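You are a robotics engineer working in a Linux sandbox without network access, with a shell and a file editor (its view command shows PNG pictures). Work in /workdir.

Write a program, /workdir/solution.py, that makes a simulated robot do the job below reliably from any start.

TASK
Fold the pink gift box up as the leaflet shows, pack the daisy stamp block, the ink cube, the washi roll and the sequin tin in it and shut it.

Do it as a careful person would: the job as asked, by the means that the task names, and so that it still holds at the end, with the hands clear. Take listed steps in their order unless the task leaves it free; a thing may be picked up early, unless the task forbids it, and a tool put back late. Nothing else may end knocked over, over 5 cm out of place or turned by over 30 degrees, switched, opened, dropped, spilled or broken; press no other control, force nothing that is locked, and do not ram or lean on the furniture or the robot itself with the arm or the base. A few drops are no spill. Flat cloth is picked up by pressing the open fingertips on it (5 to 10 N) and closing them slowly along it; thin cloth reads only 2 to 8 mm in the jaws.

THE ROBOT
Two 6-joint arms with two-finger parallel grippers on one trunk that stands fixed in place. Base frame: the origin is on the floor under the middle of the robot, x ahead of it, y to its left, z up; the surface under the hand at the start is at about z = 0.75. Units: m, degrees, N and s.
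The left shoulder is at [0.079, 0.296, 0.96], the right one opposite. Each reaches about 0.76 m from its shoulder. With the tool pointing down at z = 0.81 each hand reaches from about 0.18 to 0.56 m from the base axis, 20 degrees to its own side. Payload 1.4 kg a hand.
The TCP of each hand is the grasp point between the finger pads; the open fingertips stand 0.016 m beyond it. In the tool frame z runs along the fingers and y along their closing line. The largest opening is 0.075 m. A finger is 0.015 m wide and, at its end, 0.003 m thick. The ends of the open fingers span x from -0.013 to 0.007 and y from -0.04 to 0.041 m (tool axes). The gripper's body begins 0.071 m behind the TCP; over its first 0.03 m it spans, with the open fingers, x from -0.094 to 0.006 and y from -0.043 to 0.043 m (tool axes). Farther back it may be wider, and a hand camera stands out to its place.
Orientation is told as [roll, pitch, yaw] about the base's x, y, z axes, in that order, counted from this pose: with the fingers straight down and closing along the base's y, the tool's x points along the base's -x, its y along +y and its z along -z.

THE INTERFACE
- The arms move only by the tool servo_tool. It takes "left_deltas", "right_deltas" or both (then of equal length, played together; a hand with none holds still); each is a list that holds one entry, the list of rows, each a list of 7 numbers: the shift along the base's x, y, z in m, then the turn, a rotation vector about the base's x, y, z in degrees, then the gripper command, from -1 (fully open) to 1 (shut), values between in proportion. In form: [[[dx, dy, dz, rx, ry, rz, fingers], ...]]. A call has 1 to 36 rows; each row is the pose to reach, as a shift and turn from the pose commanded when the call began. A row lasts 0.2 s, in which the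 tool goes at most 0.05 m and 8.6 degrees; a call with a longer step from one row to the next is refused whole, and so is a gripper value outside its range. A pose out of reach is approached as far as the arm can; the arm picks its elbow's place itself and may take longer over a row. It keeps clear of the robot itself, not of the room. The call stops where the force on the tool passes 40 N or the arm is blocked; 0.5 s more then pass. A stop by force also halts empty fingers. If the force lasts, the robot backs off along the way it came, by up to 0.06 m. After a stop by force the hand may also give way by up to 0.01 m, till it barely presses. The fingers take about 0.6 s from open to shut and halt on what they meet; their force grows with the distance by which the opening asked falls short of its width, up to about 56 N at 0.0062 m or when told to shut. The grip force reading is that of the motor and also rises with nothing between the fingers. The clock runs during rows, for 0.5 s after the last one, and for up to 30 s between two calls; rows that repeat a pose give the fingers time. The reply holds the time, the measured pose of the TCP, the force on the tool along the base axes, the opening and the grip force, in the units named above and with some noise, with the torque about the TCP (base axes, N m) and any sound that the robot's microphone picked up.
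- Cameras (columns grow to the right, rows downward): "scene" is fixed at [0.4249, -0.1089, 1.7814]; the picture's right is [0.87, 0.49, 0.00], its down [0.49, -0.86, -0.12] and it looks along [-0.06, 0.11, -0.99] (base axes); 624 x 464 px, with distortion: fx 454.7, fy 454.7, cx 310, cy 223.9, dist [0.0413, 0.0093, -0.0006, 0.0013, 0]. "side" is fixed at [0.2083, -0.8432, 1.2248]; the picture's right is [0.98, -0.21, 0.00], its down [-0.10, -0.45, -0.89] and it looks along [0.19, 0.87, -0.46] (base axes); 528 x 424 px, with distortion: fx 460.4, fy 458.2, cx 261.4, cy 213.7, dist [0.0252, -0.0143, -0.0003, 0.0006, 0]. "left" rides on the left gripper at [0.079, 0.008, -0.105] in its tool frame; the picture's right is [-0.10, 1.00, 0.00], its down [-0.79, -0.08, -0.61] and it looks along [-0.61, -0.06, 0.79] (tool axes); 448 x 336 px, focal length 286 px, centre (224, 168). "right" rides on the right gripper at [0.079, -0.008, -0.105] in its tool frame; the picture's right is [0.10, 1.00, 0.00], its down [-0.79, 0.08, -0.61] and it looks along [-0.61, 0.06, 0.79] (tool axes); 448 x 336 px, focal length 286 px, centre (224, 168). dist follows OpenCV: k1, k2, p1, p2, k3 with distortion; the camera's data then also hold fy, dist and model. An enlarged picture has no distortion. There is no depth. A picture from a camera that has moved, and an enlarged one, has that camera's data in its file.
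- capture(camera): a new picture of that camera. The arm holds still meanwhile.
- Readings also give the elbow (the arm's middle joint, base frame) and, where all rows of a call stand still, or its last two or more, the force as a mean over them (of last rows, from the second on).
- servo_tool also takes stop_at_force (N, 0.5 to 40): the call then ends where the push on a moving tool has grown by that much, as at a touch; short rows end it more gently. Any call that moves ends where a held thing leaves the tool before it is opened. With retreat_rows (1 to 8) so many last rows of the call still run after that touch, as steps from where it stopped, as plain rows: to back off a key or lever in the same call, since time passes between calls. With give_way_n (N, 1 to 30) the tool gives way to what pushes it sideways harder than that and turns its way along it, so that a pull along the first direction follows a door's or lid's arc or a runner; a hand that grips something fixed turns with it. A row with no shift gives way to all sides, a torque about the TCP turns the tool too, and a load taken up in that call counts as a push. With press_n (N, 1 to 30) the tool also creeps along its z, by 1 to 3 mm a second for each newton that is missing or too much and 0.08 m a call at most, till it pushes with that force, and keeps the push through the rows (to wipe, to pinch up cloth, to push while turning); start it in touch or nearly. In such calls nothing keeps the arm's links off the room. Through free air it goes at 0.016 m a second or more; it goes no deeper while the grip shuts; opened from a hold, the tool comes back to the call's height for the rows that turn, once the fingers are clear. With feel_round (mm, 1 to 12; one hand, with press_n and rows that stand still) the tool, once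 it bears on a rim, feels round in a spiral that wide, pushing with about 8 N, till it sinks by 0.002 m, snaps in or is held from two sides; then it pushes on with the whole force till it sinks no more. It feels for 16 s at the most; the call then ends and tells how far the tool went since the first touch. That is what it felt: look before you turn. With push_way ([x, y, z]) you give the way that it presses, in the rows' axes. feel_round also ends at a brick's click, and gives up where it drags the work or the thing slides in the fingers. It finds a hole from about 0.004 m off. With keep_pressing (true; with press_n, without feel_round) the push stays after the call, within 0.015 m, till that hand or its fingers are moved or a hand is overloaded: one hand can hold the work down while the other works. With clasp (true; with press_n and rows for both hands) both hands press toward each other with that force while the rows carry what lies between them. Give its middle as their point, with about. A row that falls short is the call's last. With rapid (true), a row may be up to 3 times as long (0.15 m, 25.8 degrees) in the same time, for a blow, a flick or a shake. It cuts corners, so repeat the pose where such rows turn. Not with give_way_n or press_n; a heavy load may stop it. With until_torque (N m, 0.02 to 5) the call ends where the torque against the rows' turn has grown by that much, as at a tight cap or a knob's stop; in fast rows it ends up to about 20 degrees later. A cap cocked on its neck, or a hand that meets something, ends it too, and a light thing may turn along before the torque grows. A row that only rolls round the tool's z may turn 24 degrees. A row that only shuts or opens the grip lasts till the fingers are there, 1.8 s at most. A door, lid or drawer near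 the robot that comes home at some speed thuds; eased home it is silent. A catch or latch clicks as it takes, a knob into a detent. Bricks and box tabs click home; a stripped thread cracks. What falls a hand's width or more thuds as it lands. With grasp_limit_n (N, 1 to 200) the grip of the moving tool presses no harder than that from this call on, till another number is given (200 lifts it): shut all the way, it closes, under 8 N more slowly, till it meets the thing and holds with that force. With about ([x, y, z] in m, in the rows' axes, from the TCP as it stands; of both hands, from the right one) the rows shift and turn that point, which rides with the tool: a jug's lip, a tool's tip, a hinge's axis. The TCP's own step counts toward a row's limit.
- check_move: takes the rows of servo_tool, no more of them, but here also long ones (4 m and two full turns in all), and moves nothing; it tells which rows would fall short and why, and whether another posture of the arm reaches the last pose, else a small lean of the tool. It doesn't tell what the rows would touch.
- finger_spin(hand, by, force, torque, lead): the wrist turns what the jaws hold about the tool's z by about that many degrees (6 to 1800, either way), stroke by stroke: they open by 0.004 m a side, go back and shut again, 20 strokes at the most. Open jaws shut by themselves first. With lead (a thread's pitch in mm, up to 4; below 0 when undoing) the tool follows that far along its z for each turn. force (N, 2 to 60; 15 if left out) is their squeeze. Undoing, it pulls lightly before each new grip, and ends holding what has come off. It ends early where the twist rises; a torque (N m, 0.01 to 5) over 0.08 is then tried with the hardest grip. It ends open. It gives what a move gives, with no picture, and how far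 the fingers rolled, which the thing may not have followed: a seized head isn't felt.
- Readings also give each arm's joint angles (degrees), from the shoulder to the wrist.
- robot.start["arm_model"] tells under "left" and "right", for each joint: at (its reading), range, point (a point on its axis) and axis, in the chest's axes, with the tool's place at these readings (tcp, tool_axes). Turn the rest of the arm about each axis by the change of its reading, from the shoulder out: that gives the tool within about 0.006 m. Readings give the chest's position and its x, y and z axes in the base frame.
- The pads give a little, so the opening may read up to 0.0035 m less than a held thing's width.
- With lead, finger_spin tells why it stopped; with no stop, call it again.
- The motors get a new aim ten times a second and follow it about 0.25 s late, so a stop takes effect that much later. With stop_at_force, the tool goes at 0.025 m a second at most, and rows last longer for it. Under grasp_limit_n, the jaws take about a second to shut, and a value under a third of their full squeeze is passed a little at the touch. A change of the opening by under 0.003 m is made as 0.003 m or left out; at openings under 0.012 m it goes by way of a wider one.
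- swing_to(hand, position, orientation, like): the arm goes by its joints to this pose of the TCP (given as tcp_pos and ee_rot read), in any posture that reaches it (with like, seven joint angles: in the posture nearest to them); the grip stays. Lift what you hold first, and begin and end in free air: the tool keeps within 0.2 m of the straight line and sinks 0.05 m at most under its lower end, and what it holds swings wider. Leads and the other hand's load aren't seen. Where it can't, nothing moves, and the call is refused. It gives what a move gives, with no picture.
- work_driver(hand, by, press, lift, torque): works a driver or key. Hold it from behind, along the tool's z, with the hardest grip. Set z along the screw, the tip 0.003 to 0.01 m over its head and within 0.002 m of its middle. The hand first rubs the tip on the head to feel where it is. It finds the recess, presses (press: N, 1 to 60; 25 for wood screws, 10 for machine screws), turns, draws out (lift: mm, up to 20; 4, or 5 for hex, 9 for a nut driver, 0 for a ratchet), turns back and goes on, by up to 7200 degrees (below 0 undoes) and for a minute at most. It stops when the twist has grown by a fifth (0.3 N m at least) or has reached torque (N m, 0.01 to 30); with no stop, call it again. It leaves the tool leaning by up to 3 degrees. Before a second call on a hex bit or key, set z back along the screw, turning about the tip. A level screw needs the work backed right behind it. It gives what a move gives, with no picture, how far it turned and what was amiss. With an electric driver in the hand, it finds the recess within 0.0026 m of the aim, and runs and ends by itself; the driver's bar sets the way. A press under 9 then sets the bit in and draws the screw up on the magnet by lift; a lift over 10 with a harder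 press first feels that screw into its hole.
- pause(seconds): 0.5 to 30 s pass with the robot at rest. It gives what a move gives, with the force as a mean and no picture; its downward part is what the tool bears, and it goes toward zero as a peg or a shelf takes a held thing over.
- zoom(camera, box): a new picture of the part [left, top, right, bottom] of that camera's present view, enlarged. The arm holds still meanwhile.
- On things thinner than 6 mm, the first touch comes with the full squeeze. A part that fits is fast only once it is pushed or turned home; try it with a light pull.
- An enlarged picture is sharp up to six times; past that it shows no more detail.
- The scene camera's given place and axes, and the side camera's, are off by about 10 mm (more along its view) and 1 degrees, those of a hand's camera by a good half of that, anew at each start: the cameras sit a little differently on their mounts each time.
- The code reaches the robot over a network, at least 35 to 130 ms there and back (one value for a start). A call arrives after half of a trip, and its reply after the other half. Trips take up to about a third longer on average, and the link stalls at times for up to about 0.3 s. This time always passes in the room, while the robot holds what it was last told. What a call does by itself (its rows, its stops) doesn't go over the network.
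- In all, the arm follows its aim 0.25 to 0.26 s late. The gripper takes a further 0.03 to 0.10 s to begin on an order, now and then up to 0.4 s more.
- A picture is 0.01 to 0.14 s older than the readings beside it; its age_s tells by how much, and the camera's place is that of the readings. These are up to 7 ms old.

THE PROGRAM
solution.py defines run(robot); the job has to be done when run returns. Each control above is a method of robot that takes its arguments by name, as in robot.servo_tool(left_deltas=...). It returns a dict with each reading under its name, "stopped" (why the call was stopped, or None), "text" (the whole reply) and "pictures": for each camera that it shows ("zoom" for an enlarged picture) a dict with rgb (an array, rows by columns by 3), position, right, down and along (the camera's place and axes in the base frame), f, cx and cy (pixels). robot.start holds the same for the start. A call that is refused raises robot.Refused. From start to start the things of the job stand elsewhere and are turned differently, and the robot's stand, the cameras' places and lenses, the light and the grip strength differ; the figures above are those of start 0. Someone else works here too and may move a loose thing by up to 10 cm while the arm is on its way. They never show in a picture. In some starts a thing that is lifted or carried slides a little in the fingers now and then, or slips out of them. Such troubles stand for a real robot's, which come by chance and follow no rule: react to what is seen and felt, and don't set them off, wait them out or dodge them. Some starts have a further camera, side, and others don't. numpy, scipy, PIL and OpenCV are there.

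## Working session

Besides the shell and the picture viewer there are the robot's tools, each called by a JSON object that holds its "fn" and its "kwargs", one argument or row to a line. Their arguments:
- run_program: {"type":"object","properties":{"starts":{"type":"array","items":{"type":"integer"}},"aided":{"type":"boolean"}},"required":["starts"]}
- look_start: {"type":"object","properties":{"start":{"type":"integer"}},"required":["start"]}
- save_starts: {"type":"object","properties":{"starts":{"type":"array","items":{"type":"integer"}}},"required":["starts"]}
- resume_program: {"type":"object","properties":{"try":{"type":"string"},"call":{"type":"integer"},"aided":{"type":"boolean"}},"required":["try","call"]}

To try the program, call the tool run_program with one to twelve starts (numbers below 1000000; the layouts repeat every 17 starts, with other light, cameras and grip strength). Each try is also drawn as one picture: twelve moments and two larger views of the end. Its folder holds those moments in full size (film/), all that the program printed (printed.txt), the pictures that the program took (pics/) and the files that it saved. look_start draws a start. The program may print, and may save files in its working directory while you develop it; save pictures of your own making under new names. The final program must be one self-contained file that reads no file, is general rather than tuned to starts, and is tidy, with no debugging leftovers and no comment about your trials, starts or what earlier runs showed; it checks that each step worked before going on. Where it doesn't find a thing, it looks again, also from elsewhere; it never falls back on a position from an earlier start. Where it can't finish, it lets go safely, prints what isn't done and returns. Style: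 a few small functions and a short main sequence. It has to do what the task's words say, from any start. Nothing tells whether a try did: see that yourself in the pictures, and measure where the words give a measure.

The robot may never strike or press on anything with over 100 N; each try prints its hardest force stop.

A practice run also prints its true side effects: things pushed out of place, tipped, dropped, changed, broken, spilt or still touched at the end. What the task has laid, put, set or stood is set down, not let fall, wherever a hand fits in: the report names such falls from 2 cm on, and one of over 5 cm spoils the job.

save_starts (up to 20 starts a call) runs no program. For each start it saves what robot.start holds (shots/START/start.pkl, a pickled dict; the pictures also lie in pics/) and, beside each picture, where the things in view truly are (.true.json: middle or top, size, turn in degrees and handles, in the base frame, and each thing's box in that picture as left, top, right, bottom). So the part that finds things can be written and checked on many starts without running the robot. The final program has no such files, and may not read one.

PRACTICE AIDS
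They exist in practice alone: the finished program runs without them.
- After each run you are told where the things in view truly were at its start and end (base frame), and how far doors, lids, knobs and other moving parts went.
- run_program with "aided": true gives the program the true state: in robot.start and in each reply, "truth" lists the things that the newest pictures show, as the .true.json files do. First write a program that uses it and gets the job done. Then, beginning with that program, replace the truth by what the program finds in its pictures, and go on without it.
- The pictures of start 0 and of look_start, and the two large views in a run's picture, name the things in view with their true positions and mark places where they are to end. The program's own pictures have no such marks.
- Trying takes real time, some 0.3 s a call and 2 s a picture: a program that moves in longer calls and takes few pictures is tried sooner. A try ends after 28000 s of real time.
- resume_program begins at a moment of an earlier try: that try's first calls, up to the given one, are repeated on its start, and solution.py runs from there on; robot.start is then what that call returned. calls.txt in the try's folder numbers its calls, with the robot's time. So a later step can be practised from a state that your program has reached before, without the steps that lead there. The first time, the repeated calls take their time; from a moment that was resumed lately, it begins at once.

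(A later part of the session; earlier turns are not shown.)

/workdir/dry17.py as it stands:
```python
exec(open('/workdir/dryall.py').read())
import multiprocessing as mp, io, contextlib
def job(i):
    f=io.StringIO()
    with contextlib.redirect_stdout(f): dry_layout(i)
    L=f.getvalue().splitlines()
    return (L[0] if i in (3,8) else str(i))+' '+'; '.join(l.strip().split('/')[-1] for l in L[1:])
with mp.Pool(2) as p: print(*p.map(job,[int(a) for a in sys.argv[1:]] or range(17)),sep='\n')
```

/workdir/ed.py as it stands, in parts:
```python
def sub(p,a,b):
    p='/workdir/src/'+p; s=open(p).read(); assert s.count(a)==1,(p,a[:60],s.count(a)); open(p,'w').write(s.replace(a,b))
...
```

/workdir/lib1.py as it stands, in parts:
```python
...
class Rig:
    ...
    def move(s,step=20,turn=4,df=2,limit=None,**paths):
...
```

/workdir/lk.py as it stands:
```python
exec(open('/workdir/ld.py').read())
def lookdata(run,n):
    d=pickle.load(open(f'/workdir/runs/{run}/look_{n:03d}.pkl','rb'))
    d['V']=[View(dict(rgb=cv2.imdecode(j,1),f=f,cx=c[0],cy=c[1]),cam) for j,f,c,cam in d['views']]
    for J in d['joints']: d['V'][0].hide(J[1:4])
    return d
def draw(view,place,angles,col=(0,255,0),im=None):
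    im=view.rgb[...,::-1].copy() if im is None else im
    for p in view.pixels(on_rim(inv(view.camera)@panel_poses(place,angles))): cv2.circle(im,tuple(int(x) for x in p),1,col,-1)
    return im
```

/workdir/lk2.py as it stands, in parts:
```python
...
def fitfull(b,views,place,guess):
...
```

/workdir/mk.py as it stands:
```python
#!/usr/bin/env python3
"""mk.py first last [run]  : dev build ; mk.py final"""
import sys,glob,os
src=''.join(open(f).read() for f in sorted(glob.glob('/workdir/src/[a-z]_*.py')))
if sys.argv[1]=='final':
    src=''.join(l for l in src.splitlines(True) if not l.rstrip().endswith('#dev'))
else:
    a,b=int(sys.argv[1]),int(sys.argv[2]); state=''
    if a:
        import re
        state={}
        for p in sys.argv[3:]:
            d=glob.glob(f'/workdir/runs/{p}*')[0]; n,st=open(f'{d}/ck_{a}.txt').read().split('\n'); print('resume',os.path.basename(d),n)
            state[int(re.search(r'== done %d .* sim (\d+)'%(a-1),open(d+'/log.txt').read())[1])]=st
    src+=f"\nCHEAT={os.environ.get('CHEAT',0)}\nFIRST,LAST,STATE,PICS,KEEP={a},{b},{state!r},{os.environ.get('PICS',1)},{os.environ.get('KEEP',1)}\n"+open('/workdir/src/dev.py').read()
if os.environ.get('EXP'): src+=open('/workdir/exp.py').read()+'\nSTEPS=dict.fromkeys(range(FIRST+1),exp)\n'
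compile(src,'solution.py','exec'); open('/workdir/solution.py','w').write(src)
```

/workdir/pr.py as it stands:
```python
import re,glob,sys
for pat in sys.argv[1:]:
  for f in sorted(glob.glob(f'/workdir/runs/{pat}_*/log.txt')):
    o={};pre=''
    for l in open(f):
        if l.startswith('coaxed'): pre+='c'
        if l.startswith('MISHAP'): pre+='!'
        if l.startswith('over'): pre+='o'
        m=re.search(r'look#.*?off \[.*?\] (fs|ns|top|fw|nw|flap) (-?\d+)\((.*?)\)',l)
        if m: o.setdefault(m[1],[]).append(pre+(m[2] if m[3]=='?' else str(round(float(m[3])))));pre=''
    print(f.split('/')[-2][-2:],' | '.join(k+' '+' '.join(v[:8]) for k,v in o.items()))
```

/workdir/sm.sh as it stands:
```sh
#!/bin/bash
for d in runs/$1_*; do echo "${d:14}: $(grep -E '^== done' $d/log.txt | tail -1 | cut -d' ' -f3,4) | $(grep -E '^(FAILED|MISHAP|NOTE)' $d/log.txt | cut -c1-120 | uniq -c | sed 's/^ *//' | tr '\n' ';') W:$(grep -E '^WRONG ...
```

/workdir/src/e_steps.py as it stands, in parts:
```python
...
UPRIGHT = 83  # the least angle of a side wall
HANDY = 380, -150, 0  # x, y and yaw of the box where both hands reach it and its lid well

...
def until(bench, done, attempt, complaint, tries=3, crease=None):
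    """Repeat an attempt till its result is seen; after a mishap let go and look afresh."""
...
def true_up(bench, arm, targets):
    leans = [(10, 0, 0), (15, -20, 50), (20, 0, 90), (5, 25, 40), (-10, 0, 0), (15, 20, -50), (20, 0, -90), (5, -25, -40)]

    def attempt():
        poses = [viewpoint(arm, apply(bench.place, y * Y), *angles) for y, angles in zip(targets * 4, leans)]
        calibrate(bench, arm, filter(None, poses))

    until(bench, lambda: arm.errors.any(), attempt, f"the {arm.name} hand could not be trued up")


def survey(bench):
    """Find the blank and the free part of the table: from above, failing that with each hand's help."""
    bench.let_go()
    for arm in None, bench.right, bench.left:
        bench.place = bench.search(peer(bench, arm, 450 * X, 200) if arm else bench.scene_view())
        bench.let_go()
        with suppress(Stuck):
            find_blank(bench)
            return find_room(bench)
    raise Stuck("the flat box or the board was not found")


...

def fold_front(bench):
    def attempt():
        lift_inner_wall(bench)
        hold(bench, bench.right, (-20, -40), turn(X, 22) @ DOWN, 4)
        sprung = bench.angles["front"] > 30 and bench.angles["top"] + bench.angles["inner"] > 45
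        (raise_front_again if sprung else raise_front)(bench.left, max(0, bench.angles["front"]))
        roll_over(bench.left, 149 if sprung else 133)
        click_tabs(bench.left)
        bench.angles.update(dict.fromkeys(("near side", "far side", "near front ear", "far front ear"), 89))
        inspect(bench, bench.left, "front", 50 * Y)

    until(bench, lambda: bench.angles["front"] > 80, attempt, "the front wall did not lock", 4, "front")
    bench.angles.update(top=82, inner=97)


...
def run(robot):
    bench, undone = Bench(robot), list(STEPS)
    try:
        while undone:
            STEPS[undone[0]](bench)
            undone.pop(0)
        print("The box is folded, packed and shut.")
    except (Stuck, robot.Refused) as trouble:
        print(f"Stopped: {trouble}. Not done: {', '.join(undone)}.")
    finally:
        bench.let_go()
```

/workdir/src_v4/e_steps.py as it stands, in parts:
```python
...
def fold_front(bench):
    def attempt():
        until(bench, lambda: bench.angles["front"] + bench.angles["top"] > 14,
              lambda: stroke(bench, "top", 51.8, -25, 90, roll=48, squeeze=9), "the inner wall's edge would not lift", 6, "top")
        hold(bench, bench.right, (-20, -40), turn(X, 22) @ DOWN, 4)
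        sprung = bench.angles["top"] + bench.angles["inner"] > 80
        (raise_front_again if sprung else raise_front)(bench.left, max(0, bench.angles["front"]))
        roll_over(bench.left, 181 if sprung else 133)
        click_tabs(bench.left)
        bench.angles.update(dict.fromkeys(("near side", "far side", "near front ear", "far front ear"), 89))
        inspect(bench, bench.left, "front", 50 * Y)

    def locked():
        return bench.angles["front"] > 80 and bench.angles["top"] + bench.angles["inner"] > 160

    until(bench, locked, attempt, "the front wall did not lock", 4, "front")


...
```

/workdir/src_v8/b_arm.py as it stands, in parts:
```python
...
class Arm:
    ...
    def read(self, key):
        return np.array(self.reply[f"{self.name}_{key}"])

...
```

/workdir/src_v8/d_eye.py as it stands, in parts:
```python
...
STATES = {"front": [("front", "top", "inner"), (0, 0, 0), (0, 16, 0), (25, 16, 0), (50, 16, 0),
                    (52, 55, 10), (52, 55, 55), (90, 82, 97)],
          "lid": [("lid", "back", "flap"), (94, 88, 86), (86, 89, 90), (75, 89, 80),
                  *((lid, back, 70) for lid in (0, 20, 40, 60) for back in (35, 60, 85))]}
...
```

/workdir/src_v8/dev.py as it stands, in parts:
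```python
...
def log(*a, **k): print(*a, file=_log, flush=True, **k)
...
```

```bash
cd /workdir && ./sm.sh 122 && python3 pr.py 122 && sed -n '/== done 2/,$p' runs/122_start74/log.txt | cut -c1-170 | head -90
```

```text
63: 7 shut_lid | 1 MISHAP the near wing would not stand up |  the right arm was held up ['stroke', 'play'];1 NOTE the daisy stamp block is not held well; W:top,
73: 7 shut_lid |  W:
74: 2 fold_ears | 1 FAILED fold_front Stuck('the front wall did not lock') ; W:
75: 7 shut_lid |  W:
76: 7 shut_lid | 1 NOTE the sequin tin has been moved; W:near back ear,
77: 7 shut_lid |  W:
78: 7 shut_lid | 1 MISHAP the front wall did not lock |  the left arm was held up ['raise_front', 'go', 'play']; W:
79: 7 shut_lid | 1 MISHAP the front wall did not lock |  the left arm was held up ['roll_over', 'follow', 'go', 'play'];1 NOTE the washi roll is not held well; W:
80: 7 shut_lid |  W:near front ear,top,
81: 7 shut_lid | 3 MISHAP the near wing would not stand up |  the right arm was held up ['stroke', 'play']; W:
85: 7 shut_lid | 1 NOTE the thing has slipped out; W:
88: 7 shut_lid | 1 MISHAP the far side would not stand up |  the right arm was held up ['stroke', 'step_off', 'go', 'play']; W:near front ear,top,
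63 fs 16 33 66 o84 83 | ns 26 41 74 o86 | top 3 19 | fw 29 47 o91 | nw !0 c1 34 73 o94 | flap 32 63
73 fs 24 48 81 o86 86 | ns 26 39 74 o86 | top 18 | fw 31 62 o92 | nw 34 76 o93 | flap 33 64
74 fs 28 49 84 83 | ns 23 41 74 o87 | top 3 20
75 fs 26 64 o84 84 | ns 25 38 73 o86 | top 18 | fw 22 47 o91 | nw 33 67 o92 | flap 32 63
76 fs 11 31 63 o83 o85 85 | ns 25 38 74 o86 | top 0 0 17 | fw 3 25 34 65 o94 | nw 32 60 o92 | flap 31 61 o66
77 fs 26 65 o84 84 | ns 25 41 74 o86 | top 20 | fw 32 62 o92 | nw 31 63 o94 | flap 33 66
78 fs 9 38 82 82 | ns 27 52 73 o85 | top 19 | fw !25 57 o94 | nw 34 67 o94 | flap 33 70
79 fs 26 36 70 o84 84 | ns 24 34 63 o84 | top 4 17 | fw !15 31 35 74 o94 | nw 33 64 o94 | flap 32 62
80 fs 16 33 70 o85 84 | ns 24 39 74 o86 | top 17 | fw 29 56 o92 | nw 33 62 o94 | flap 32 66
81 fs 30 66 o85 84 | ns 25 48 75 o88 | top 1 19 | fw 31 59 o92 | nw !1 !1 !1 34 67 o93 | flap 33 67
85 fs 30 66 o84 84 | ns 2 c5 27 47 74 o86 | top 18 | fw 29 35 48 o92 | nw 33 69 o93 | flap 31 56 o71
88 fs 26 !37 81 o86 86 | ns 27 50 76 o86 | top 17 | fw 5 29 45 76 o93 | nw 35 75 o94 | flap 33 64
== done 2 fold_ears call 264 sim 638 real 703
roll r [ 16 -29   5] e [-5 -4  2] F [-1 -2 25] Ty-0.3 o55/0 box [0 1 1 0 0] inner:-1 top:3
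  look#20 [ 368. -216.] -10.5 sc 195 off [-1  0  1  0  0] top 2(2.7) #cam 
roll r [  8 -28   5] e [-9 -2  3] F [-9 -2 20] Ty0.0 o53/7 box [0 1 1 0 0] inner:15 top:48
  look#21 [ 367. -220.] -10.6 sc 187 off [ 0 -1  1  0  0] top 22(20.2) #cam 
hold r [-27 -37   8] e [-4  3  2] F [ 0  0 31] Ty-0.1 o2/0 box [ 0 -1  0  0  0] ffe:87 top:20
under l [-18 173   6] e [ 2  9 -1] F [-4  6  6] Ty-0.0 o0/20 box [ 0 -1  0  0  0] inner:2
0 l [-17 163  19] e [3 2 3] F [0 4 0] Ty0.0 o0/20 box [ 0 -1  0  0  0] front:3 inner:7 top:32
45 l [-21 127  65] e [-1 -2  2] F [ 1  3 -2] Ty-0.1 o0/20 box [ 0 -1  0  0  0] front:44 top:34
90 l [-19  71  79] e [ 1 -4  5] F [-2  3  3] Ty0.0 o50/1 box [ 0 -1  0  0  0] ffe:89 front:88
(149, [-1, -2, -5]) l [-18  57  70] e [ 2 -1  0] F [0 3 6] Ty-0.0 o54/1 box [ 0 -1  0  0  0] ffe:96 front:91 inner:12 nfe:91 top:53
(181, [-2, -2, -6]) l [-21  49  50] e [-1 -3 -2] F [0 2 5] Ty0.0 o45/1 box [ 0 -1  0  0  0] ffe:97 fs:90 ns:89 top:89
(213, [-1, -2, -5]) l [-24  51  35] e [-4 -4 -1] F [0 2 5] Ty-0.0 o35/5 box [ 0 -1  0  0  0] ffe:93 fs:92 inner:29 ns:90 top:98
TEXT ['stopped in row 4 (left hand): the held thing left the tool; the commanded pose is now the measured one']
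upright l [-22  85  18] e [-2 -3 -6] F [-2  3  3] Ty0.0 o29/3 box [ 0 -1  0  0  0] ffe:90 fs:90 front:89 inner:54 nfe:90
low l [-22  84   6] e [-2 -4  1] F [-1  3 17] Ty-0.0 o29/1 box [ 0 -1  0  0  0] inner:59 top:97
squeezed l [-21  83   7] e [-1 -5  1] F [ 2 -2  7] Ty-0.1 o14/22 box [ 0 -1  0  0  0] fs:88 inner:103 ns:88 top:70
TEXT ['stopped in row 5 (left hand): the held thing left the tool; the commanded pose is now the measured one']
gripped l [-18  86  30] e [ 2 -2  0] F [ 2 -3  2] Ty-0.1 o10/8 box [ 0 -1  0  0  0] inner:109
drawn l [-18  85  30] e [ 2 -3  6] F [-1  0 13] Ty-0.1 o10/9 box [ 0 -1  0  0  0] 
drawn l [-17  85  22] e [ 3 -3  3] F [-1  0 18] Ty-0.1 o10/11 box [ 0 -1  0  0  0] 
drawn l [-18  85   7] e [ 2 -3 -7] F [ 1 -1 20] Ty-0.1 o10/13 box [ 0 -1  0  0  0] 
squeezed l [-20  86   9] e [ 0 -2  0] F [ 2 -3  4] Ty0.0 o9/34 box [ 0 -1  0  0  0] 
gripped l [-17  87  37] e [ 3 -1  7] F [ 2 -3  3] Ty0.1 o9/12 box [ 0 -1  0  0  0] inner:110 top:69
TEXT ['heard: click, click']
drawn l [-17  86  35] e [ 3 -2 11] F [-4  1 15] Ty-0.1 o9/13 box [ 0 -1  0  0  0] inner:100 top:80
  elsewhere? [-23.1 -87.9   0.    0.    0.    0. ]
  look#22 [ 367. -222.] -10.5 sc 141 off [0 1 1 0 0] front 71(?) top 49(?) inner 49(?) #cam 
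hold r [-26 -35   8] e [-4  3  2] F [ 0 -2 31] Ty-0.1 o3/0 box [0 1 0 0 0] inner:99
again l [-22  90  36] e [-2  2 -2] F [-2  3  0] Ty0.0 o37/1 box [0 1 0 0 0] 
(149, [0, -3, -4]) l [-33  57  57] e [-13  -2 -13] F [-1  0 -2] Ty-0.0 o52/0 box [0 1 0 0 0] 
(181, [1, -2, -2]) l [-24  51  47] e [-4 -1 -5] F [-3  2  2] Ty0.0 o46/0 box [0 1 0 0 0] 
(213, [0, -2, -2]) l [-24  53  29] e [-4 -1 -7] F [-2  3  1] Ty0.0 o38/0 box [0 1 0 0 0] 
upright l [-26  90  10] e [ -6   2 -14] F [-3  3  0] Ty-0.0 o32/0 box [0 1 0 0 0] 
squeezed l [-26  89   9] e [-6  1  0] F [ 2 -3  4] Ty0.2 o9/35 box [0 1 0 0 0] inner:100
gripped l [-17  88  36] e [3 0 6] F [ 2 -2  1] Ty-0.1 o9/23 box [0 1 0 0 0] 
drawn l [-17  87  35] e [ 3 -1 11] F [ 0  0 15] Ty0.1 o9/23 box [0 1 0 0 0] 
drawn l [-16  86  35] e [ 4 -2 16] F [-2  2 21] Ty-0.1 o9/23 box [0 1 0 0 0] 
drawn l [-18  88  30] e [ 2  0 16] F [-3  2 27] Ty-0.3 o9/23 box [0 1 0 0 0] 
drawn l [-18  87  29] e [ 2 -1 19] F [-2  2 31] Ty-0.2 o9/23 box [0 1 0 0 0] 
squeezed l [-19  88  11] e [1 0 1] F [ 1 -3  2] Ty-0.1 o9/32 box [0 1 0 0 0] 
gripped l [-16  88  36] e [4 0 6] F [ 2 -3  0] Ty-0.1 o9/23 box [0 1 0 0 0] 
drawn l [-15  87  35] e [ 5 -1 11] F [-1  1 15] Ty0.0 o9/24 box [0 1 0 0 0] 
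drawn l [-15  87  35] e [ 5 -1 16] F [-1  0 22] Ty0.0 o9/23 box [0 1 0 0 0] 
drawn l [-15  87  34] e [ 5 -1 20] F [-1  0 28] Ty-0.1 o9/23 box [0 1 0 0 0] 
drawn l [-16  88  29] e [ 4  0 19] F [-2  1 31] Ty-0.2 o9/23 box [0 1 0 0 0] 
squeezed l [-19  88  11] e [1 0 1] F [ 2 -3  2] Ty-0.1 o9/34 box [0 1 0 0 0] inner:100
gripped l [-19  89  32] e [1 1 2] F [ 2 -3  0] Ty-0.0 o10/0 box [0 1 0 0 0] inner:98
drawn l [-25  88   8] e [ -5   0 -16] F [-1 -1  9] Ty-0.0 o10/0 box [0 1 0 0 0] top:82
squeezed l [-18  88  16] e [2 0 0] F [ 1 -3  2] Ty-0.1 o9/32 box [0 1 0 0 0] 
gripped l [-16  88  36] e [4 0 6] F [ 2 -1  1] Ty-0.1 o9/22 box [0 1 0 0 0] top:83
drawn l [-15  87  35] e [ 5 -1 11] F [-1  1 15] Ty-0.0 o9/23 box [0 1 0 0 0] 
drawn l [-15  87  35] e [ 5 -1 16] F [-1  1 22] Ty0.0 o9/22 box [0 1 0 0 0] 
drawn l [-16  87  33] e [ 4 -1 19] F [-2  2 27] Ty-0.1 o9/23 box [0 1 0 0 0] 
drawn l [-16  87  29] e [ 4 -1 19] F [-3 -1 31] Ty-0.2 o9/23 box [0 1 0 0 0] 
squeezed l [-18  88  12] e [2 0 1] F [ 2 -2  2] Ty-0.2 o9/32 box [0 1 0 0 0] 
gripped l [-16  88  38] e [4 0 8] F [ 2 -2  2] Ty-0.0 o10/10 box [0 1 0 0 0] 
drawn l [-15  87  37] e [ 5 -1 13] F [ 0 -1 18] Ty-0.1 o10/12 box [0 1 0 0 0] 
drawn l [-14  86  29] e [ 6 -2 10] F [-1  2 19] Ty-0.3 o10/12 box [0 1 0 0 0] 
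drawn l [-17  88   7] e [ 3  0 -7] F [ 1 -1 21] Ty-0.1 o10/9 box [0 1 0 0 0] inner:96 top:85
squeezed l [-18  88  11] e [2 0 1] F [ 3 -4  4] Ty0.1 o9/32 box [0 1 0 0 0] 
gripped l [-16  88  39] e [4 0 9] F [ 1 -2  1] Ty-0.0 o10/4 box [0 1 0 0 0] top:84
drawn l [-17  87  22] e [ 3 -1 -2] F [ 0 -1  8] Ty-0.0 o10/5 box [0 1 0 0 0] inner:94 top:86
TEXT ['stopped in row 3 (left hand): the held thing left the tool; the commanded pose is now the measured one']
drawn l [-21  87   7] e [ -1  -1 -12] F [-1  1 16] Ty-0.1 o10/4 box [0 1 0 0 0] 
  look#23 [ 367. -222.] -10.5 sc 159 off [0 1 1 0 0] front 71(?) top 48(?) inner 47(?) #cam 
hold r [-25 -36   8] e [-4  3  1] F [-1 -3 31] Ty-0.1 o2/0 box [0 1 0 0 0] inner:93
again l [-23  90  33] e [-3  2 -4] F [-1  5  1] Ty-0.0 o37/1 box [0 1 0 0 0] 
(149, [0, -3, -3]) l [-32  55  59] e [-12  -4 -11] F [ 0  0 -1] Ty-0.0 o52/0 box [0 1 0 0 0] 
(181, [1, -2, -2]) l [-25  51  46] e [-5  0 -6] F [-2  2  1] Ty-0.0 o46/1 box [0 1 0 0 0] 
(213, [0, -2, -2]) l [-25  54  28] e [-5  0 -8] F [-2  3  1] Ty0.0 o36/0 box [0 1 0 0 0] 
upright l [-26  91   9] e [ -6   3 -15] F [-4  3  0] Ty-0.0 o30/0 box [0 1 0 0 0] 
squeezed l [-26  88   8] e [-6  0 -1] F [ 2 -3  3] Ty0.2 o9/34 box [0 1 0 0 0] inner:95
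gripped l [-17  88  35] e [3 0 5] F [ 1 -2 -1] Ty-0.2 o9/31 box [0 1 0 0 0] top:85
drawn l [-17  87  34] e [ 3 -1 10] F [ 1 -1 16] Ty0.2 o9/31 box [0 1 0 0 0] 
drawn l [-17  87  34] e [ 3 -1 15] F [-1  1 21] Ty-0.1 o9/30 box [0 1 0 0 0] 
drawn l [-17  87  33] e [ 3 -1 19] F [-3  1 27] Ty-0.1 o9/30 box [0 1 0 0 0] 
drawn l [-18  88  28] e [ 2  0 18] F [-2  2 31] Ty-0.2 o9/31 box [0 1 0 0 0] 
squeezed l [-18  88  11] e [2 0 1] F [ 2 -3  4] Ty-0.1 o9/32 box [0 1 0 0 0] inner:96
gripped l [-17  88  36] e [3 0 6] F [ 3 -2  2] Ty-0.0 o9/24 box [0 1 0 0 0] 
drawn l [-16  87  35] e [ 4 -1 11] F [ 0  1 15] Ty0.1 o9/23 box [0 1 0 0 0] 
drawn l [-16  87  35] e [ 4 -1 16] F [-2  0 22] Ty-0.0 o9/24 box [0 1 0 0 0] 
drawn l [-16  87  33] e [ 4 -1 19] F [-2  2 28] Ty-0.1 o9/24 box [0 1 0 0 0] 
drawn l [-17  88  30] e [ 3  0 20] F [-2  1 32] Ty-0.2 o9/24 box [0 1 0 0 0] 
squeezed l [-19  88  11] e [1 0 1] F [ 4 -4  3] Ty0.2 o9/34 box [0 1 0 0 0] top:84
gripped l [-16  88  36] e [4 0 6] F [0 1 0] Ty-0.0 o10/3 box [0 1 0 0 0] 
TEXT ['stopped in row 3 (left hand): the held thing left the tool; the commanded pose is now the measured one']
drawn l [-22  88   7] e [ -2   0 -17] F [ 0  0 11] Ty-0.1 o10/2 box [0 1 0 0 0] inner:95 top:85
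squeezed l [-24  89   8] e [-4  1  0] F [ 3 -2  8] Ty0.2 o9/34 box [0 1 0 0 0] 
gripped l [-23  89  24] e [-3  1 -6] F [ 2 -3  3] Ty0.0 o10/6 box [0 1 0 0 0] 
```

```bash
cd /workdir && cat > fw.py <<'E'
exec(open('/workdir/lk2.py').read())
import types
rows=[]
for f in sorted(glob.glob('/workdir/runs/12[12]_*/log.txt')):
    run=f.split('/')[-2]
    for n in re.findall(r'look#(\d+) .* front \d+',open(f).read())[:2]:
        d=lookdata(run,int(n)); b=types.SimpleNamespace(angles=d['angles'])
        res=[fitfull(b,d['V'],d['place'],dict(zip(STATES['front'][0],s))) for s in STATES['front'][1:]]
        o=max(res[:-1],key=lambda r:r[0]); l=res[-1]
        A=lambda r:[round(r[1][1][k]) for k in ('front','top','inner')]
        print(run,n,'latched',round(l[0]),A(l),'other',round(o[0]),A(o))
        if run=='122_start74' and not rows: rows=[np.hstack(l[3]),np.hstack(o[3])]
cv2.imwrite('/workdir/v1.png',np.vstack(rows))
E
python3 - < fw.py
```

```text
121_start44 25 latched 103 [88, 83, 97] other 76 [67, 50, 51]
121_start55 23 latched 145 [92, 82, 97] other 143 [84, 56, 55]
121_start57 23 latched 142 [91, 82, 97] other 139 [84, 50, 50]
121_start61 23 latched 111 [87, 83, 97] other 79 [64, 49, 5]
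121_start65 23 latched 114 [88, 85, 97] other 88 [57, 57, 12]
121_start66 27 latched 152 [91, 82, 97] other 152 [80, 50, 49]
121_start67 25 latched 136 [86, 82, 97] other 116 [55, 57, 11]
121_start68 25 latched 121 [87, 82, 97] other 113 [87, 55, 55]
121_start69 30 latched 133 [93, 82, 97] other 140 [76, 51, 51]
121_start69 31 latched 142 [90, 82, 97] other 108 [76, 49, 4]
121_start70 28 latched 124 [87, 84, 97] other 121 [63, 52, 54]
121_start72 24 latched 114 [90, 84, 95] other 90 [59, 54, 9]
122_start63 22 latched 130 [88, 87, 100] other 101 [58, 53, 8]
122_start73 24 latched 137 [88, 83, 97] other 100 [56, 57, 11]
122_start74 22 latched 114 [93, 82, 97] other 127 [71, 52, 51]
122_start74 23 latched 145 [93, 82, 97] other 147 [71, 49, 49]
122_start75 21 latched 160 [87, 86, 100] other 118 [41, 49, 50]
122_start76 31 latched 162 [86, 82, 97] other 129 [67, 44, 2]
122_start77 21 latched 140 [92, 82, 97] other 141 [86, 50, 50]
122_start78 21 latched 82 [97, 82, 97] other 161 [1, 20, 4]
122_start78 22 latched 130 [89, 85, 97] other 85 [42, 49, 50]
122_start79 27 latched 63 [96, 83, 97] other 92 [55, 51, 17]
122_start79 28 latched 100 [89, 84, 97] other 74 [59, 56, 10]
122_start80 21 latched 147 [86, 84, 97] other 114 [54, 55, 10]
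122_start81 22 latched 122 [88, 83, 97] other 97 [55, 56, 11]
122_start85 22 latched 140 [90, 85, 97] other 108 [63, 51, 6]
122_start88 22 latched 111 [87, 83, 97] other 90 [57, 57, 11]
```

View /workdir/v1.png

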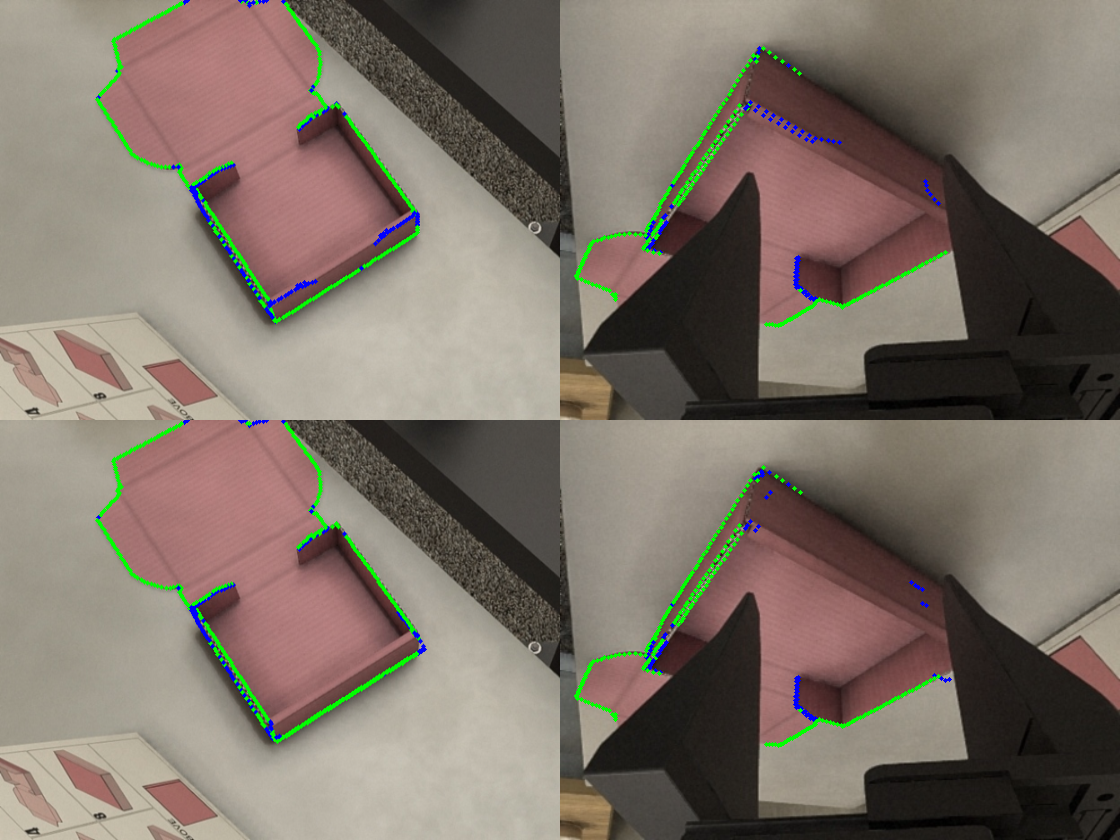

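```bash
cd /workdir && for d in runs/12[12]_* runs/11[12]_*; do echo -n "${d:14}:$(grep -o 'heard: [a-z, ]*' $d/log.txt | cut -c8- | tr '\n' '/' ) "; done; echo; for s in 81 63 78 79 88; do echo "--- $s"; grep -B3 -E '^MISHAP' runs/122_start$s/log.txt | cut -c1-230; done;  echo --- 69; grep -B3 -E '^MISHAP' runs/121_start69/log.txt | cut -c1-230
```

```text
44:click, click/ 55:click, click/ 57:click, click/ 61:click, click/ 63: 65:click, click/ 66:click, click/ 67:click, click/ 68:click, click/ 69:click, click/ 70:click, click/ 72:click, click/ 63:click, click/ 73:click, click/ 74:click, click/ 75:click, click/ 76:click, click/ 77:click, click/ 78:click, click/ 79:click, click/ 80:click, click/ 81:click, click/ 85:click, click/ 88:click, click/ 44:click, click/ 46:click, click/ 47:click, click/ 48:click, click/ 49:click, click/ 50:click, click/ 51:click, click/ 52:click, click/ 53:click, click/ 54:click, click/ 55:click, click/ 62:click, click/ 44:click, click/ 51:click, click/ 55: 56:click, click/ 57: 58:click, click/ 59:click, click/ 60:click, click/ 61: 63: 64:click, click/ 71:click, click/ 
--- 81
  look#26 [ 374. -152.] -2.1 sc 128 off [-1  0  1  0  0] fw 93(92.0) #cam 
goal 379 -150 0
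TEXT ["right hand out of reach, approached as far as the arm can: row 6 (row 6: the arm would meet the robot's body; short by 0.004 m and 1.0 degrees)"]
MISHAP the near wing would not stand up |  the right arm was held up ['stroke', 'play']
  look#27 [ 374. -151.] -2.0 sc 132 off [-1 -1  1  0  0] nw 7(1.4) #cam 
goal 379 -150 0
TEXT ["right hand out of reach, approached as far as the arm can: row 14 (row 14: the arm would meet the robot's body; short by 0.006 m and 2.0 degrees)"]
MISHAP the near wing would not stand up |  the right arm was held up ['stroke', 'play']
  look#28 [ 374. -151.] -1.9 sc 132 off [0 0 1 0 0] nw 8(1.2) #cam 
goal 379 -150 0
TEXT ["right hand out of reach, approached as far as the arm can: row 6 (row 6: the arm would meet the robot's body; short by 0.004 m and 1.0 degrees)"]
MISHAP the near wing would not stand up |  the right arm was held up ['stroke', 'play']
--- 63
  look#26 [ 376. -153.] -2.2 sc 125 off [0 1 1 0 0] fw 92(91.1) #cam 
goal 386 -150 0
TEXT ["right hand out of reach, approached as far as the arm can: row 14 (row 14: the arm would meet the robot's body; short by 0.003 m and 2.0 degrees)"]
MISHAP the near wing would not stand up |  the right arm was held up ['stroke', 'play']
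--- 78
  look#20 [ 388. -220.] -10.4 sc 162 off [ 0 -1  1  0  0] top 19(19.1) #cam 
hold r [-27 -37   7] e [-7  3  1] F [-1 -1 32] Ty-0.3 o3/0 box [ 0 -1  0  0  0] top:19
TEXT ['stopped in row 6 (left hand): the force on the tool passed its limit at 40 N (the readings are from after the stop); the commanded pose is now the measured one']
MISHAP the front wall did not lock |  the left arm was held up ['raise_front', 'go', 'play']
--- 79
(149, [-1, -3, -5]) l [-17  59  70] e [3 1 0] F [-1  3  6] Ty-0.0 o54/0 box [ 0 -1  0  0  0] ffe:97 front:91 inner:10 nfe:99 top:48
(181, [-1, -3, -7]) l [-16  53  58] e [4 1 6] F [-1  7 10] Ty-0.0 o45/1 box [ 0 -1  0  0  0] ffe:98 fs:85 inner:27 nfe:100 top:63
TEXT ['stopped in row 2 (left hand): the force on the tool passed its limit at 40 N (the readings are from after the stop); the commanded pose is now the measured one']
MISHAP the front wall did not lock |  the left arm was held up ['roll_over', 'follow', 'go', 'play']
--- 88
goal 460 -246 -21
roll r [ 9 25 10] e [-13  -2   8] F [-6  1 22] Ty-0.1 o40/11 box [-11  -1   0   1   0] fs:77
TEXT ['stopped in row 2 (right hand): the force on the tool passed its limit at 40 N (the readings are from after the stop); the commanded pose is now the measured one']
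MISHAP the far side would not stand up |  the right arm was held up ['stroke', 'step_off', 'go', 'play']
--- 69
goal 375 -215 -11
  look#8 [ 372. -216.] -10.3 sc 125 off [0 0 1 0 0]  #cam 
TEXT ['stopped in row 7 (right hand): the force on the tool passed its limit at 40 N (the readings are from after the stop); the commanded pose is now the measured one']
MISHAP the near side would not stand up |  the right arm was held up ['stroke', 'play']
--
gripped l [-19  90  31] e [1 2 1] F [ 3 -3  0] Ty0.0 o10/3 box [0 1 0 0 0] inner:98
TEXT ['stopped in row 1 (left hand): the held thing left the tool; the commanded pose is now the measured one']
TEXT ['stopped in row 10 (left hand): the force on the tool passed its limit at 47 N (the readings are from after the stop); the commanded pose is now the measured one']
MISHAP the front wall did not lock |  the left arm was held up ['click_tabs', 'go', 'play']
```

```bash
cd /workdir && python3 - <<'E'
exec(open('/workdir/ed.py').read())
sub('e_steps.py','HANDY = 380, -150, 0','HANDY = 390, -150, 0')
sub('e_steps.py','''def fold_front(bench):
    def attempt():''','''def fold_front(bench):
    def locked():
        front, inner = bench.angles["front"], bench.angles["inner"]
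        return front > 60 if bench.left.clicked else min(front, inner) > 80

    def attempt():''')
sub('e_steps.py','''    until(bench, lambda: bench.angles["front"] > 80, attempt, "the front wall did not lock", 4, "front")
    bench.angles.update(top=82, inner=97)''','''    until(bench, locked, attempt, "the front wall did not lock", 4, "front")
    bench.angles.update(front=89, top=82, inner=97)''')
E
./mk.py final; awk 'length>120 {print FNR": "length}' solution.py; wc solution.py; python3 -m pyflakes solution.py 2>&1 | head; grep -B6 -A6 'slipped' runs/122_start85/log.txt | cut -c1-200;  grep -B3 -A3 'not held' runs/122_start63/log.txt runs/122_start79/log.txt | cut -c1-200
```

```text
870: 122
 1495  8785 68060 solution.py
python3.13: No module named pyflakes
goal 361 -150 0
ink cube [459.9 205.2  11. ] [458.7 204.5   9. ] [(array([462. , 206.3,  18.5]), 0)]
took l [459 202  12] e [ 1 -2  1] F [-1  0  4] Ty-0.0 o34/10 box [ 0  0  0 -1  0] 
way0 l [ 97 352  48] e [ 5 -3  3] F [ 0  1 -1] Ty-0.0 o34/0 box [ 0  0  0 -1  0] 
TEXT ['stopped in row 1 (left hand): the held thing left the tool; the commanded pose is now the measured one']
way1 l [ 39 186  45] e [-3 -4  0] F [-3  2  1] Ty-0.1 o0/13 box [ 0  0  0 -1  0] 
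NOTE the thing has slipped out
goal 361 -150 0
ink cube [464.7 202.9  11. ] [462.6 202.2   9. ] [(array([467. , 203.3,  18.5]), 0)]
took l [463 200  12] e [ 1 -2  1] F [0 0 4] Ty0.1 o34/15 box [ 0  0  0 -1  0] 
way0 l [100 351  48] e [ 4 -2  3] F [0 0 0] Ty0.0 o34/15 box [ 0  0  0 -1  0] 
way1 l [ 39 192  41] e [-3  2 -4] F [-3  1  0] Ty-0.0 o34/15 box [ 0  0  0 -1  0] 
way2 l [ 41 151  70] e [-1  1 -6] F [-2  0  0] Ty-0.0 o34/15 box [ 0  0  0 -1  0] 
runs/122_start63/log.txt-goal 386 -150 0
runs/122_start63/log.txt-daisy stamp block [430.5 114.7  11. ] [432.9 113.8   9. ] [(array([430.2, 116.2,  18.5]), 0)]
runs/122_start63/log.txt-took l [434 114  12] e [1 0 1] F [0 0 4] Ty-0.0 o0/13 box [-1  0  0  0  0] flap:62 lid:-0
runs/122_start63/log.txt:NOTE the daisy stamp block is not held well
runs/122_start63/log.txt-goal 386 -150 0
runs/122_start63/log.txt-daisy stamp block [468.4 132.6  11. ] [471.  132.3   9. ] [(array([468.2, 133.2,  18.5]), 0)]
runs/122_start63/log.txt-took l [472 133  11] e [1 1 0] F [0 0 4] Ty0.1 o45/14 box [-1  0  0  0  0] 
--
runs/122_start79/log.txt-goal 402 -150 0
runs/122_start79/log.txt-washi roll [576.3  70.4  11. ] [576.5  69.2   9. ] [(array([573.2,  72.2,  18.5]), 0)]
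runs/122_start79/log.txt-took l [578  70  11] e [2 1 0] F [-1  0  3] Ty0.0 o0/26 box [-2 -1  0  1  0] lid:-0
runs/122_start79/log.txt:NOTE the washi roll is not held well
runs/122_start79/log.txt-goal 402 -150 0
runs/122_start79/log.txt-washi roll [524.1  53.   11. ] [523.6  51.7   9. ] [(array([521.4,  54.5,  18.5]), 0)]
runs/122_start79/log.txt-took l [527  52  11] e [3 0 0] F [0 1 4] Ty0.1 o45/13 box [-2 -1  0  1  0] 
```

```bash
cd /workdir && sed -n 870p solution.py && python3 - <<'E'
exec(open('/workdir/ed.py').read())
sub('e_steps.py','''    leans = [(10, 0, 0), (15, -20, 50), (20, 0, 90), (5, 25, 40), (-10, 0, 0), (15, 20, -50), (20, 0, -90), (5, -25, -40)]
''','''    leans = [(10, 0, 0), (15, -20, 50), (20, 0, 90), (5, 25, 40),
             (-10, 0, 0), (15, 20, -50), (20, 0, -90), (5, -25, -40)]
''')
sub('d_eye.py','''                with suppress(Stuck):
                    move(arm)''','''                with suppress(Stuck, self.robot.Refused):
                    move(arm)''')
sub('e_steps.py','except (Stuck, robot.Refused) as trouble:','except Exception as trouble:')
E
PICS=0 ./mk.py 0 7 && python3 - < smoke.py | tail -2; timeout 550 python3 - < dry17.py 2>&1 | tail -20 | cut -c1-200; PICS=0 ./mk.py 0 7
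```

```text
    leans = [(10, 0, 0), (15, -20, 50), (20, 0, 90), (5, 25, 40), (-10, 0, 0), (15, 20, -50), (20, 0, -90), (5, -25, -40)]
  look#6 [ 372. -197.] -39.4 sc 30 off None nbe 0(?) ns -3(?) #cam 

    return list(map(*args))
  File "<stdin>", line 5, in job
  File "<string>", line 56, in dry_layout
  File "<string>", line 1082, in fold_sides
  File "<string>", line 839, in inspect
  File "<string>", line 680, in let_go
AttributeError: 'R' object has no attribute 'Refused'
"""

The above exception was the direct cause of the following exception:

Traceback (most recent call last):
  File "<stdin>", line 8, in <module>
AttributeError: 'R' object has no attribute 'Refused'
```

```bash
cd /workdir && grep -n 'class R' -A3 dryall.py | head; sed -i 's/^\(\s*\)class R:$/\1class R:\n\1    Refused=KeyError/' dryall.py; grep -n 'class R' -A2 dryall.py; timeout 550 python3 - < dry17.py 2>&1 | tail -30 | cut -c1-220; PICS=0 ./mk.py 0 7
```

```text
17:    class R:
18-        def pause(s,**k): pass
19-    b.robot=R(); notes={}
20-    def where():
17:    class R:
18-        Refused=KeyError
19-        def pause(s,**k): pass
0 sweep_ear:far front ear ik 1
1 sweep_ear:far front ear ik 1
2 sweep_ear:far front ear ik 1
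3 edge 350 [(450, -265, -21), (455, -255, -11), (400, -220, -11), (400, -220, -11), (400, -220, -11), (425, -150, 0), (450, -150, 0), (410, -150, 0)] stroke:far side ik 10; stroke:near side ik 4; lay_over:near side ik 4;
4 sweep_ear:far front ear ik 1; raise_front: things 1
5 sweep_ear:far front ear ik 1
6 stroke:far side ik 0; sweep_ear:far front ear ik 1
7 sweep_ear:far front ear ik 1
8 edge 150 [(353, -228, -1), (388, -250, -11), (388, -250, -11), (377, -255, -11), (377, -255, -11), (345, -230, -11), (345, -230, -11), (363, -150, 0), (389, -150, 0)] sweep_ear:far front ear leaflet 3
9 sweep_ear:far front ear ik 1
10 sweep_ear:far front ear ik 1
11 
12 sweep_ear:far front ear ik 1
13 sweep_ear:far front ear ik 1
14 sweep_ear:far front ear ik 1
15 stroke:far side ik 4; sweep_ear:far front ear ik 1
16 sweep_ear:far front ear ik 1
```

{"fn": "run_program", "kwargs": {
  "starts": [82,83,84,86,87,89,91,93,95,97,98,105],
  "aided": true
}}

```text
start 82: the program ran to its end; ended at 1564 s after 657 calls; force stops 0; side effects: none; picture: runs/123_start82/film.png
truly, at the start (base frame, m): pink gift box middle [0.51, -0.159, 0.751], turned 166.0 degrees; daisy stamp block middle [0.635, 0.144, 0.768], turned -128.0 degrees; pink gift box inside top [0.509, -0.16, 0.753], turned 166.0 degrees; ink cube middle [0.581, 0.085, 0.768], turned -138.0 degrees; washi roll middle [0.568, 0.205, 0.768], turned 48.0 degrees; sequin tin middle [0.514, 0.145, 0.767], turned -122.0 degrees; pink gift box right side middle [0.393, -0.129, 0.751], turned to 0.0 degrees (shut 90.0, open 0.0); pink gift box right back ear middle [0.366, -0.236, 0.751], turned to 0.0 degrees (shut 90.0, open 0.0); pink gift box right front ear middle [0.421, -0.02, 0.751], turned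 to -0.0 degrees (shut 90.0, open 0.0); pink gift box right lid wing middle [0.349, -0.344, 0.751], turned to 0.0 degrees (shut 90.0, open 0.0); pink gift box back wall middle [0.483, -0.266, 0.751], turned to -0.0 degrees (shut 90.0, open 0.0); pink gift box front wall middle [0.537, -0.051, 0.751], turned to -0.0 degrees (shut 90.0, open 0.0); pink gift box wall top middle [0.544, -0.025, 0.751], turned to -0.0 degrees (shut 90.0, open 0.0); pink gift box lid middle [0.457, -0.368, 0.751], turned to 0.0 degrees (shut 90.0, open 0.0); pink gift box inner wall middle [0.55, 0.001, 0.751], turned to 0.0 degrees (shut 90.0, open 0.0); pink gift box left side middle [0.627, -0.188, 0.751], turned to 0.0 degrees (shut 90.0, open 0.0)
truly, at the end (base frame, m): pink gift box middle [0.396, -0.143, 0.751], turned -177.0 degrees; daisy stamp block middle [0.354, -0.179, 0.763], turned -177.0 degrees; pink gift box inside top [0.396, -0.145, 0.753], turned -177.0 degrees; ink cube middle [0.435, -0.167, 0.763], turned -147.0 degrees; washi roll middle [0.353, -0.115, 0.763], turned -20.0 degrees; sequin tin middle [0.432, -0.11, 0.762], turned 173.0 degrees; pink gift box right back ear middle [0.33, -0.23, 0.776], turned to 89.4 degrees (shut 90.0, open 0.0); pink gift box back wall middle [0.4, -0.231, 0.776], turned to 87.5 degrees (shut 90.0, open 0.0); pink gift box left back ear middle [0.469, -0.223, 0.776], turned to 89.4 degrees (shut 90.0, open 0.0); pink gift box right lid wing middle [0.305, -0.152, 0.777], turned to 93.2 degrees (shut 90.0, open 0.0); pink gift box right side middle [0.299, -0.148, 0.776], turned to 89.6 degrees (shut 90.0, open 0.0); pink gift box lid middle [0.396, -0.15, 0.796], turned to 94.8 degrees (shut 90.0, open 0.0)
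truly, parts that move: pink gift box right side turns from 90 (shut) to 0 (open) degrees: 0 at the start, 0 to 145.1 on the way, 89.6 at the end; pink gift box right back ear turns from 90 (shut) to 0 (open) degrees: 0 at the start, -25.1 to 152.7 on the way, 89.4 at the end; pink gift box right front ear turns from 90 (shut) to 0 (open) degrees: -0 at the start, -25.1 to 146.7 on the way, 89.6 at the end; pink gift box right lid wing turns from 90 (shut) to 0 (open) degrees: 0 at the start, 0 to 156.4 on the way, 93.2 at the end; pink gift box back wall turns from 90 (shut) to 0 (open) degrees: -0 at the start, -0.9 to 90.5 on the way, 87.5 at the end; pink gift box front wall turns from 90 (shut) to 0 (open) degrees: -0 at the start, -0.1 to 90.8 on the way, 89.4 at the end; pink gift box wall top turns from 90 (shut) to 0 (open) degrees: -0 at the start, -0 to 98.4 on the way, 90.4 at the end; pink gift box lid turns from 90 (shut) to 0 (open) degrees: 0 at the start, -0.7 to 94.8 on the way, 94.8 at the end

start 83: the program ran to its end; ended at 1543 s after 653 calls; force stops 0; side effects: none; picture: runs/123_start83/film.png
truly, at the start (base frame, m): pink gift box middle [0.419, -0.158, 0.751], turned 166.0 degrees; daisy stamp block middle [0.421, 0.173, 0.768], turned -105.0 degrees; pink gift box inside top [0.419, -0.16, 0.753], turned 166.0 degrees; ink cube middle [0.396, 0.097, 0.768], turned -115.0 degrees; washi roll middle [0.336, 0.201, 0.768], turned 71.0 degrees; sequin tin middle [0.311, 0.125, 0.767], turned -99.0 degrees; pink gift box right side middle [0.302, -0.129, 0.751], turned to 0.0 degrees (shut 90.0, open 0.0); order board middle [0.366, 0.149, 0.754], turned -109.0 degrees; pink gift box right back ear middle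 [0.276, -0.235, 0.751], turned to 0.0 degrees (shut 90.0, open 0.0); pink gift box right front ear middle [0.33, -0.019, 0.751], turned to -0.0 degrees (shut 90.0, open 0.0); pink gift box back wall middle [0.392, -0.265, 0.751], turned to -0.0 degrees (shut 90.0, open 0.0); pink gift box front wall middle [0.446, -0.05, 0.751], turned to -0.0 degrees (shut 90.0, open 0.0); pink gift box wall top middle [0.453, -0.024, 0.751], turned to -0.0 degrees (shut 90.0, open 0.0); pink gift box inner wall middle [0.46, 0.002, 0.751], turned to 0.0 degrees (shut 90.0, open 0.0); pink gift box right lid wing middle [0.259, -0.344, 0.751], turned to 0.0 degrees (shut 90.0, open 0.0); pink gift box lid middle [0.367, -0.368, 0.751], turned to 0.0 degrees (shut 90.0, open 0.0)
truly, at the end (base frame, m): pink gift box middle [0.379, -0.132, 0.751], turned -179.0 degrees; daisy stamp block middle [0.341, -0.16, 0.763], turned -179.0 degrees; pink gift box inside top [0.379, -0.133, 0.753], turned -179.0 degrees; ink cube middle [0.417, -0.157, 0.763], turned -149.0 degrees; washi roll middle [0.338, -0.094, 0.763], turned 12.0 degrees; sequin tin middle [0.418, -0.096, 0.762], turned -132.0 degrees; pink gift box right back ear middle [0.311, -0.216, 0.776], turned to 89.4 degrees (shut 90.0, open 0.0); pink gift box back wall middle [0.381, -0.219, 0.776], turned to 88.0 degrees (shut 90.0, open 0.0); pink gift box left back ear middle [0.45, -0.214, 0.776], turned to 89.4 degrees (shut 90.0, open 0.0)
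truly, parts that move: pink gift box right side turns from 90 (shut) to 0 (open) degrees: 0 at the start, 0 to 144.8 on the way, 89.6 at the end; pink gift box right back ear turns from 90 (shut) to 0 (open) degrees: 0 at the start, -24.4 to 149.6 on the way, 89.4 at the end; pink gift box right front ear turns from 90 (shut) to 0 (open) degrees: -0 at the start, -24.4 to 147.5 on the way, 89.6 at the end; pink gift box back wall turns from 90 (shut) to 0 (open) degrees: -0 at the start, -0.3 to 90.5 on the way, 88 at the end; pink gift box front wall turns from 90 (shut) to 0 (open) degrees: -0 at the start, -0.1 to 90.7 on the way, 89.4 at the end; pink gift box wall top turns from 90 (shut) to 0 (open) degrees: -0 at the start, -0 to 98.5 on the way, 90.3 at the end; pink gift box inner wall turns from 90 (shut) to 0 (open) degrees: 0 at the start, 0 to 111.6 on the way, 88.8 at the end; pink gift box right lid wing turns from 90 (shut) to 0 (open) degrees: 0 at the start, 0 to 157.3 on the way, 93.8 at the end

start 84: the program ran to its end; ended at 1701 s after 735 calls; force stops 0; side effects: none; picture: runs/123_start84/film.png
truly, at the start (base frame, m): pink gift box middle [0.498, -0.231, 0.751], turned 172.0 degrees; daisy stamp block middle [0.487, 0.063, 0.768], turned 151.0 degrees; pink gift box inside top [0.497, -0.232, 0.753], turned 172.0 degrees; ink cube middle [0.42, 0.106, 0.768], turned 141.0 degrees; washi roll middle [0.536, 0.139, 0.768], turned -33.0 degrees; sequin tin middle [0.468, 0.182, 0.767], turned 157.0 degrees; pink gift box right side middle [0.378, -0.215, 0.751], turned to 0.0 degrees (shut 90.0, open 0.0); pink gift box right front ear middle [0.393, -0.104, 0.751], turned to -0.0 degrees (shut 90.0,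 open 0.0); pink gift box right back ear middle [0.364, -0.324, 0.751], turned to 0.0 degrees (shut 90.0, open 0.0); pink gift box front wall middle [0.512, -0.121, 0.751], turned to -0.0 degrees (shut 90.0, open 0.0); pink gift box wall top middle [0.516, -0.094, 0.751], turned to -0.0 degrees (shut 90.0, open 0.0); pink gift box back wall middle [0.483, -0.341, 0.751], turned to -0.0 degrees (shut 90.0, open 0.0); pink gift box inner wall middle [0.519, -0.067, 0.751], turned to 0.0 degrees (shut 90.0, open 0.0); pink gift box right lid wing middle [0.359, -0.434, 0.751], turned to 0.0 degrees (shut 90.0, open 0.0); pink gift box left side middle [0.617, -0.247, 0.751], turned to 0.0 degrees (shut 90.0, open 0.0); pink gift box lid middle [0.469, -0.445, 0.751], turned to 0.0 degrees (shut 90.0, open 0.0)
truly, at the end (base frame, m): pink gift box middle [0.398, -0.144, 0.751], turned -177.0 degrees; daisy stamp block middle [0.358, -0.178, 0.763], turned 108.0 degrees; pink gift box inside top [0.398, -0.146, 0.753], turned -177.0 degrees; ink cube middle [0.438, -0.17, 0.763], turned 107.0 degrees; washi roll middle [0.357, -0.115, 0.763], turned -96.0 degrees; sequin tin middle [0.438, -0.115, 0.762], turned 113.0 degrees; pink gift box right back ear middle [0.332, -0.231, 0.776], turned to 89.4 degrees (shut 90.0, open 0.0); pink gift box back wall middle [0.402, -0.232, 0.776], turned to 87.5 degrees (shut 90.0, open 0.0); pink gift box left back ear middle [0.472, -0.224, 0.776], turned to 89.4 degrees (shut 90.0, open 0.0); pink gift box right lid wing middle [0.307, -0.153, 0.777], turned to 92.0 degrees (shut 90.0, open 0.0); pink gift box right side middle [0.302, -0.148, 0.776], turned to 89.6 degrees (shut 90.0, open 0.0); pink gift box lid middle [0.399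, -0.151, 0.796], turned to 94.8 degrees (shut 90.0, open 0.0)
truly, parts that move: pink gift box right side turns from 90 (shut) to 0 (open) degrees: 0 at the start, 0 to 143.7 on the way, 89.6 at the end; pink gift box right front ear turns from 90 (shut) to 0 (open) degrees: -0 at the start, -21.3 to 150.3 on the way, 89.6 at the end; pink gift box right back ear turns from 90 (shut) to 0 (open) degrees: 0 at the start, -21.3 to 148.8 on the way, 89.4 at the end; pink gift box front wall turns from 90 (shut) to 0 (open) degrees: -0 at the start, -0.1 to 90.8 on the way, 89.4 at the end; pink gift box wall top turns from 90 (shut) to 0 (open) degrees: -0 at the start, -0 to 98.4 on the way, 89.3 at the end; pink gift box back wall turns from 90 (shut) to 0 (open) degrees: -0 at the start, -0.6 to 90.5 on the way, 87.5 at the end; pink gift box inner wall turns from 90 (shut) to 0 (open) degrees: 0 at the start, -1.2 to 110.6 on the way, 89.8 at the end; pink gift box right lid wing turns from 90 (shut) to 0 (open) degrees: 0 at the start, 0 to 154.2 on the way, 92 at the end

start 86: the program ran to its end; ended at 1911 s after 796 calls; force stops 0; side effects: none; picture: runs/123_start86/film.png
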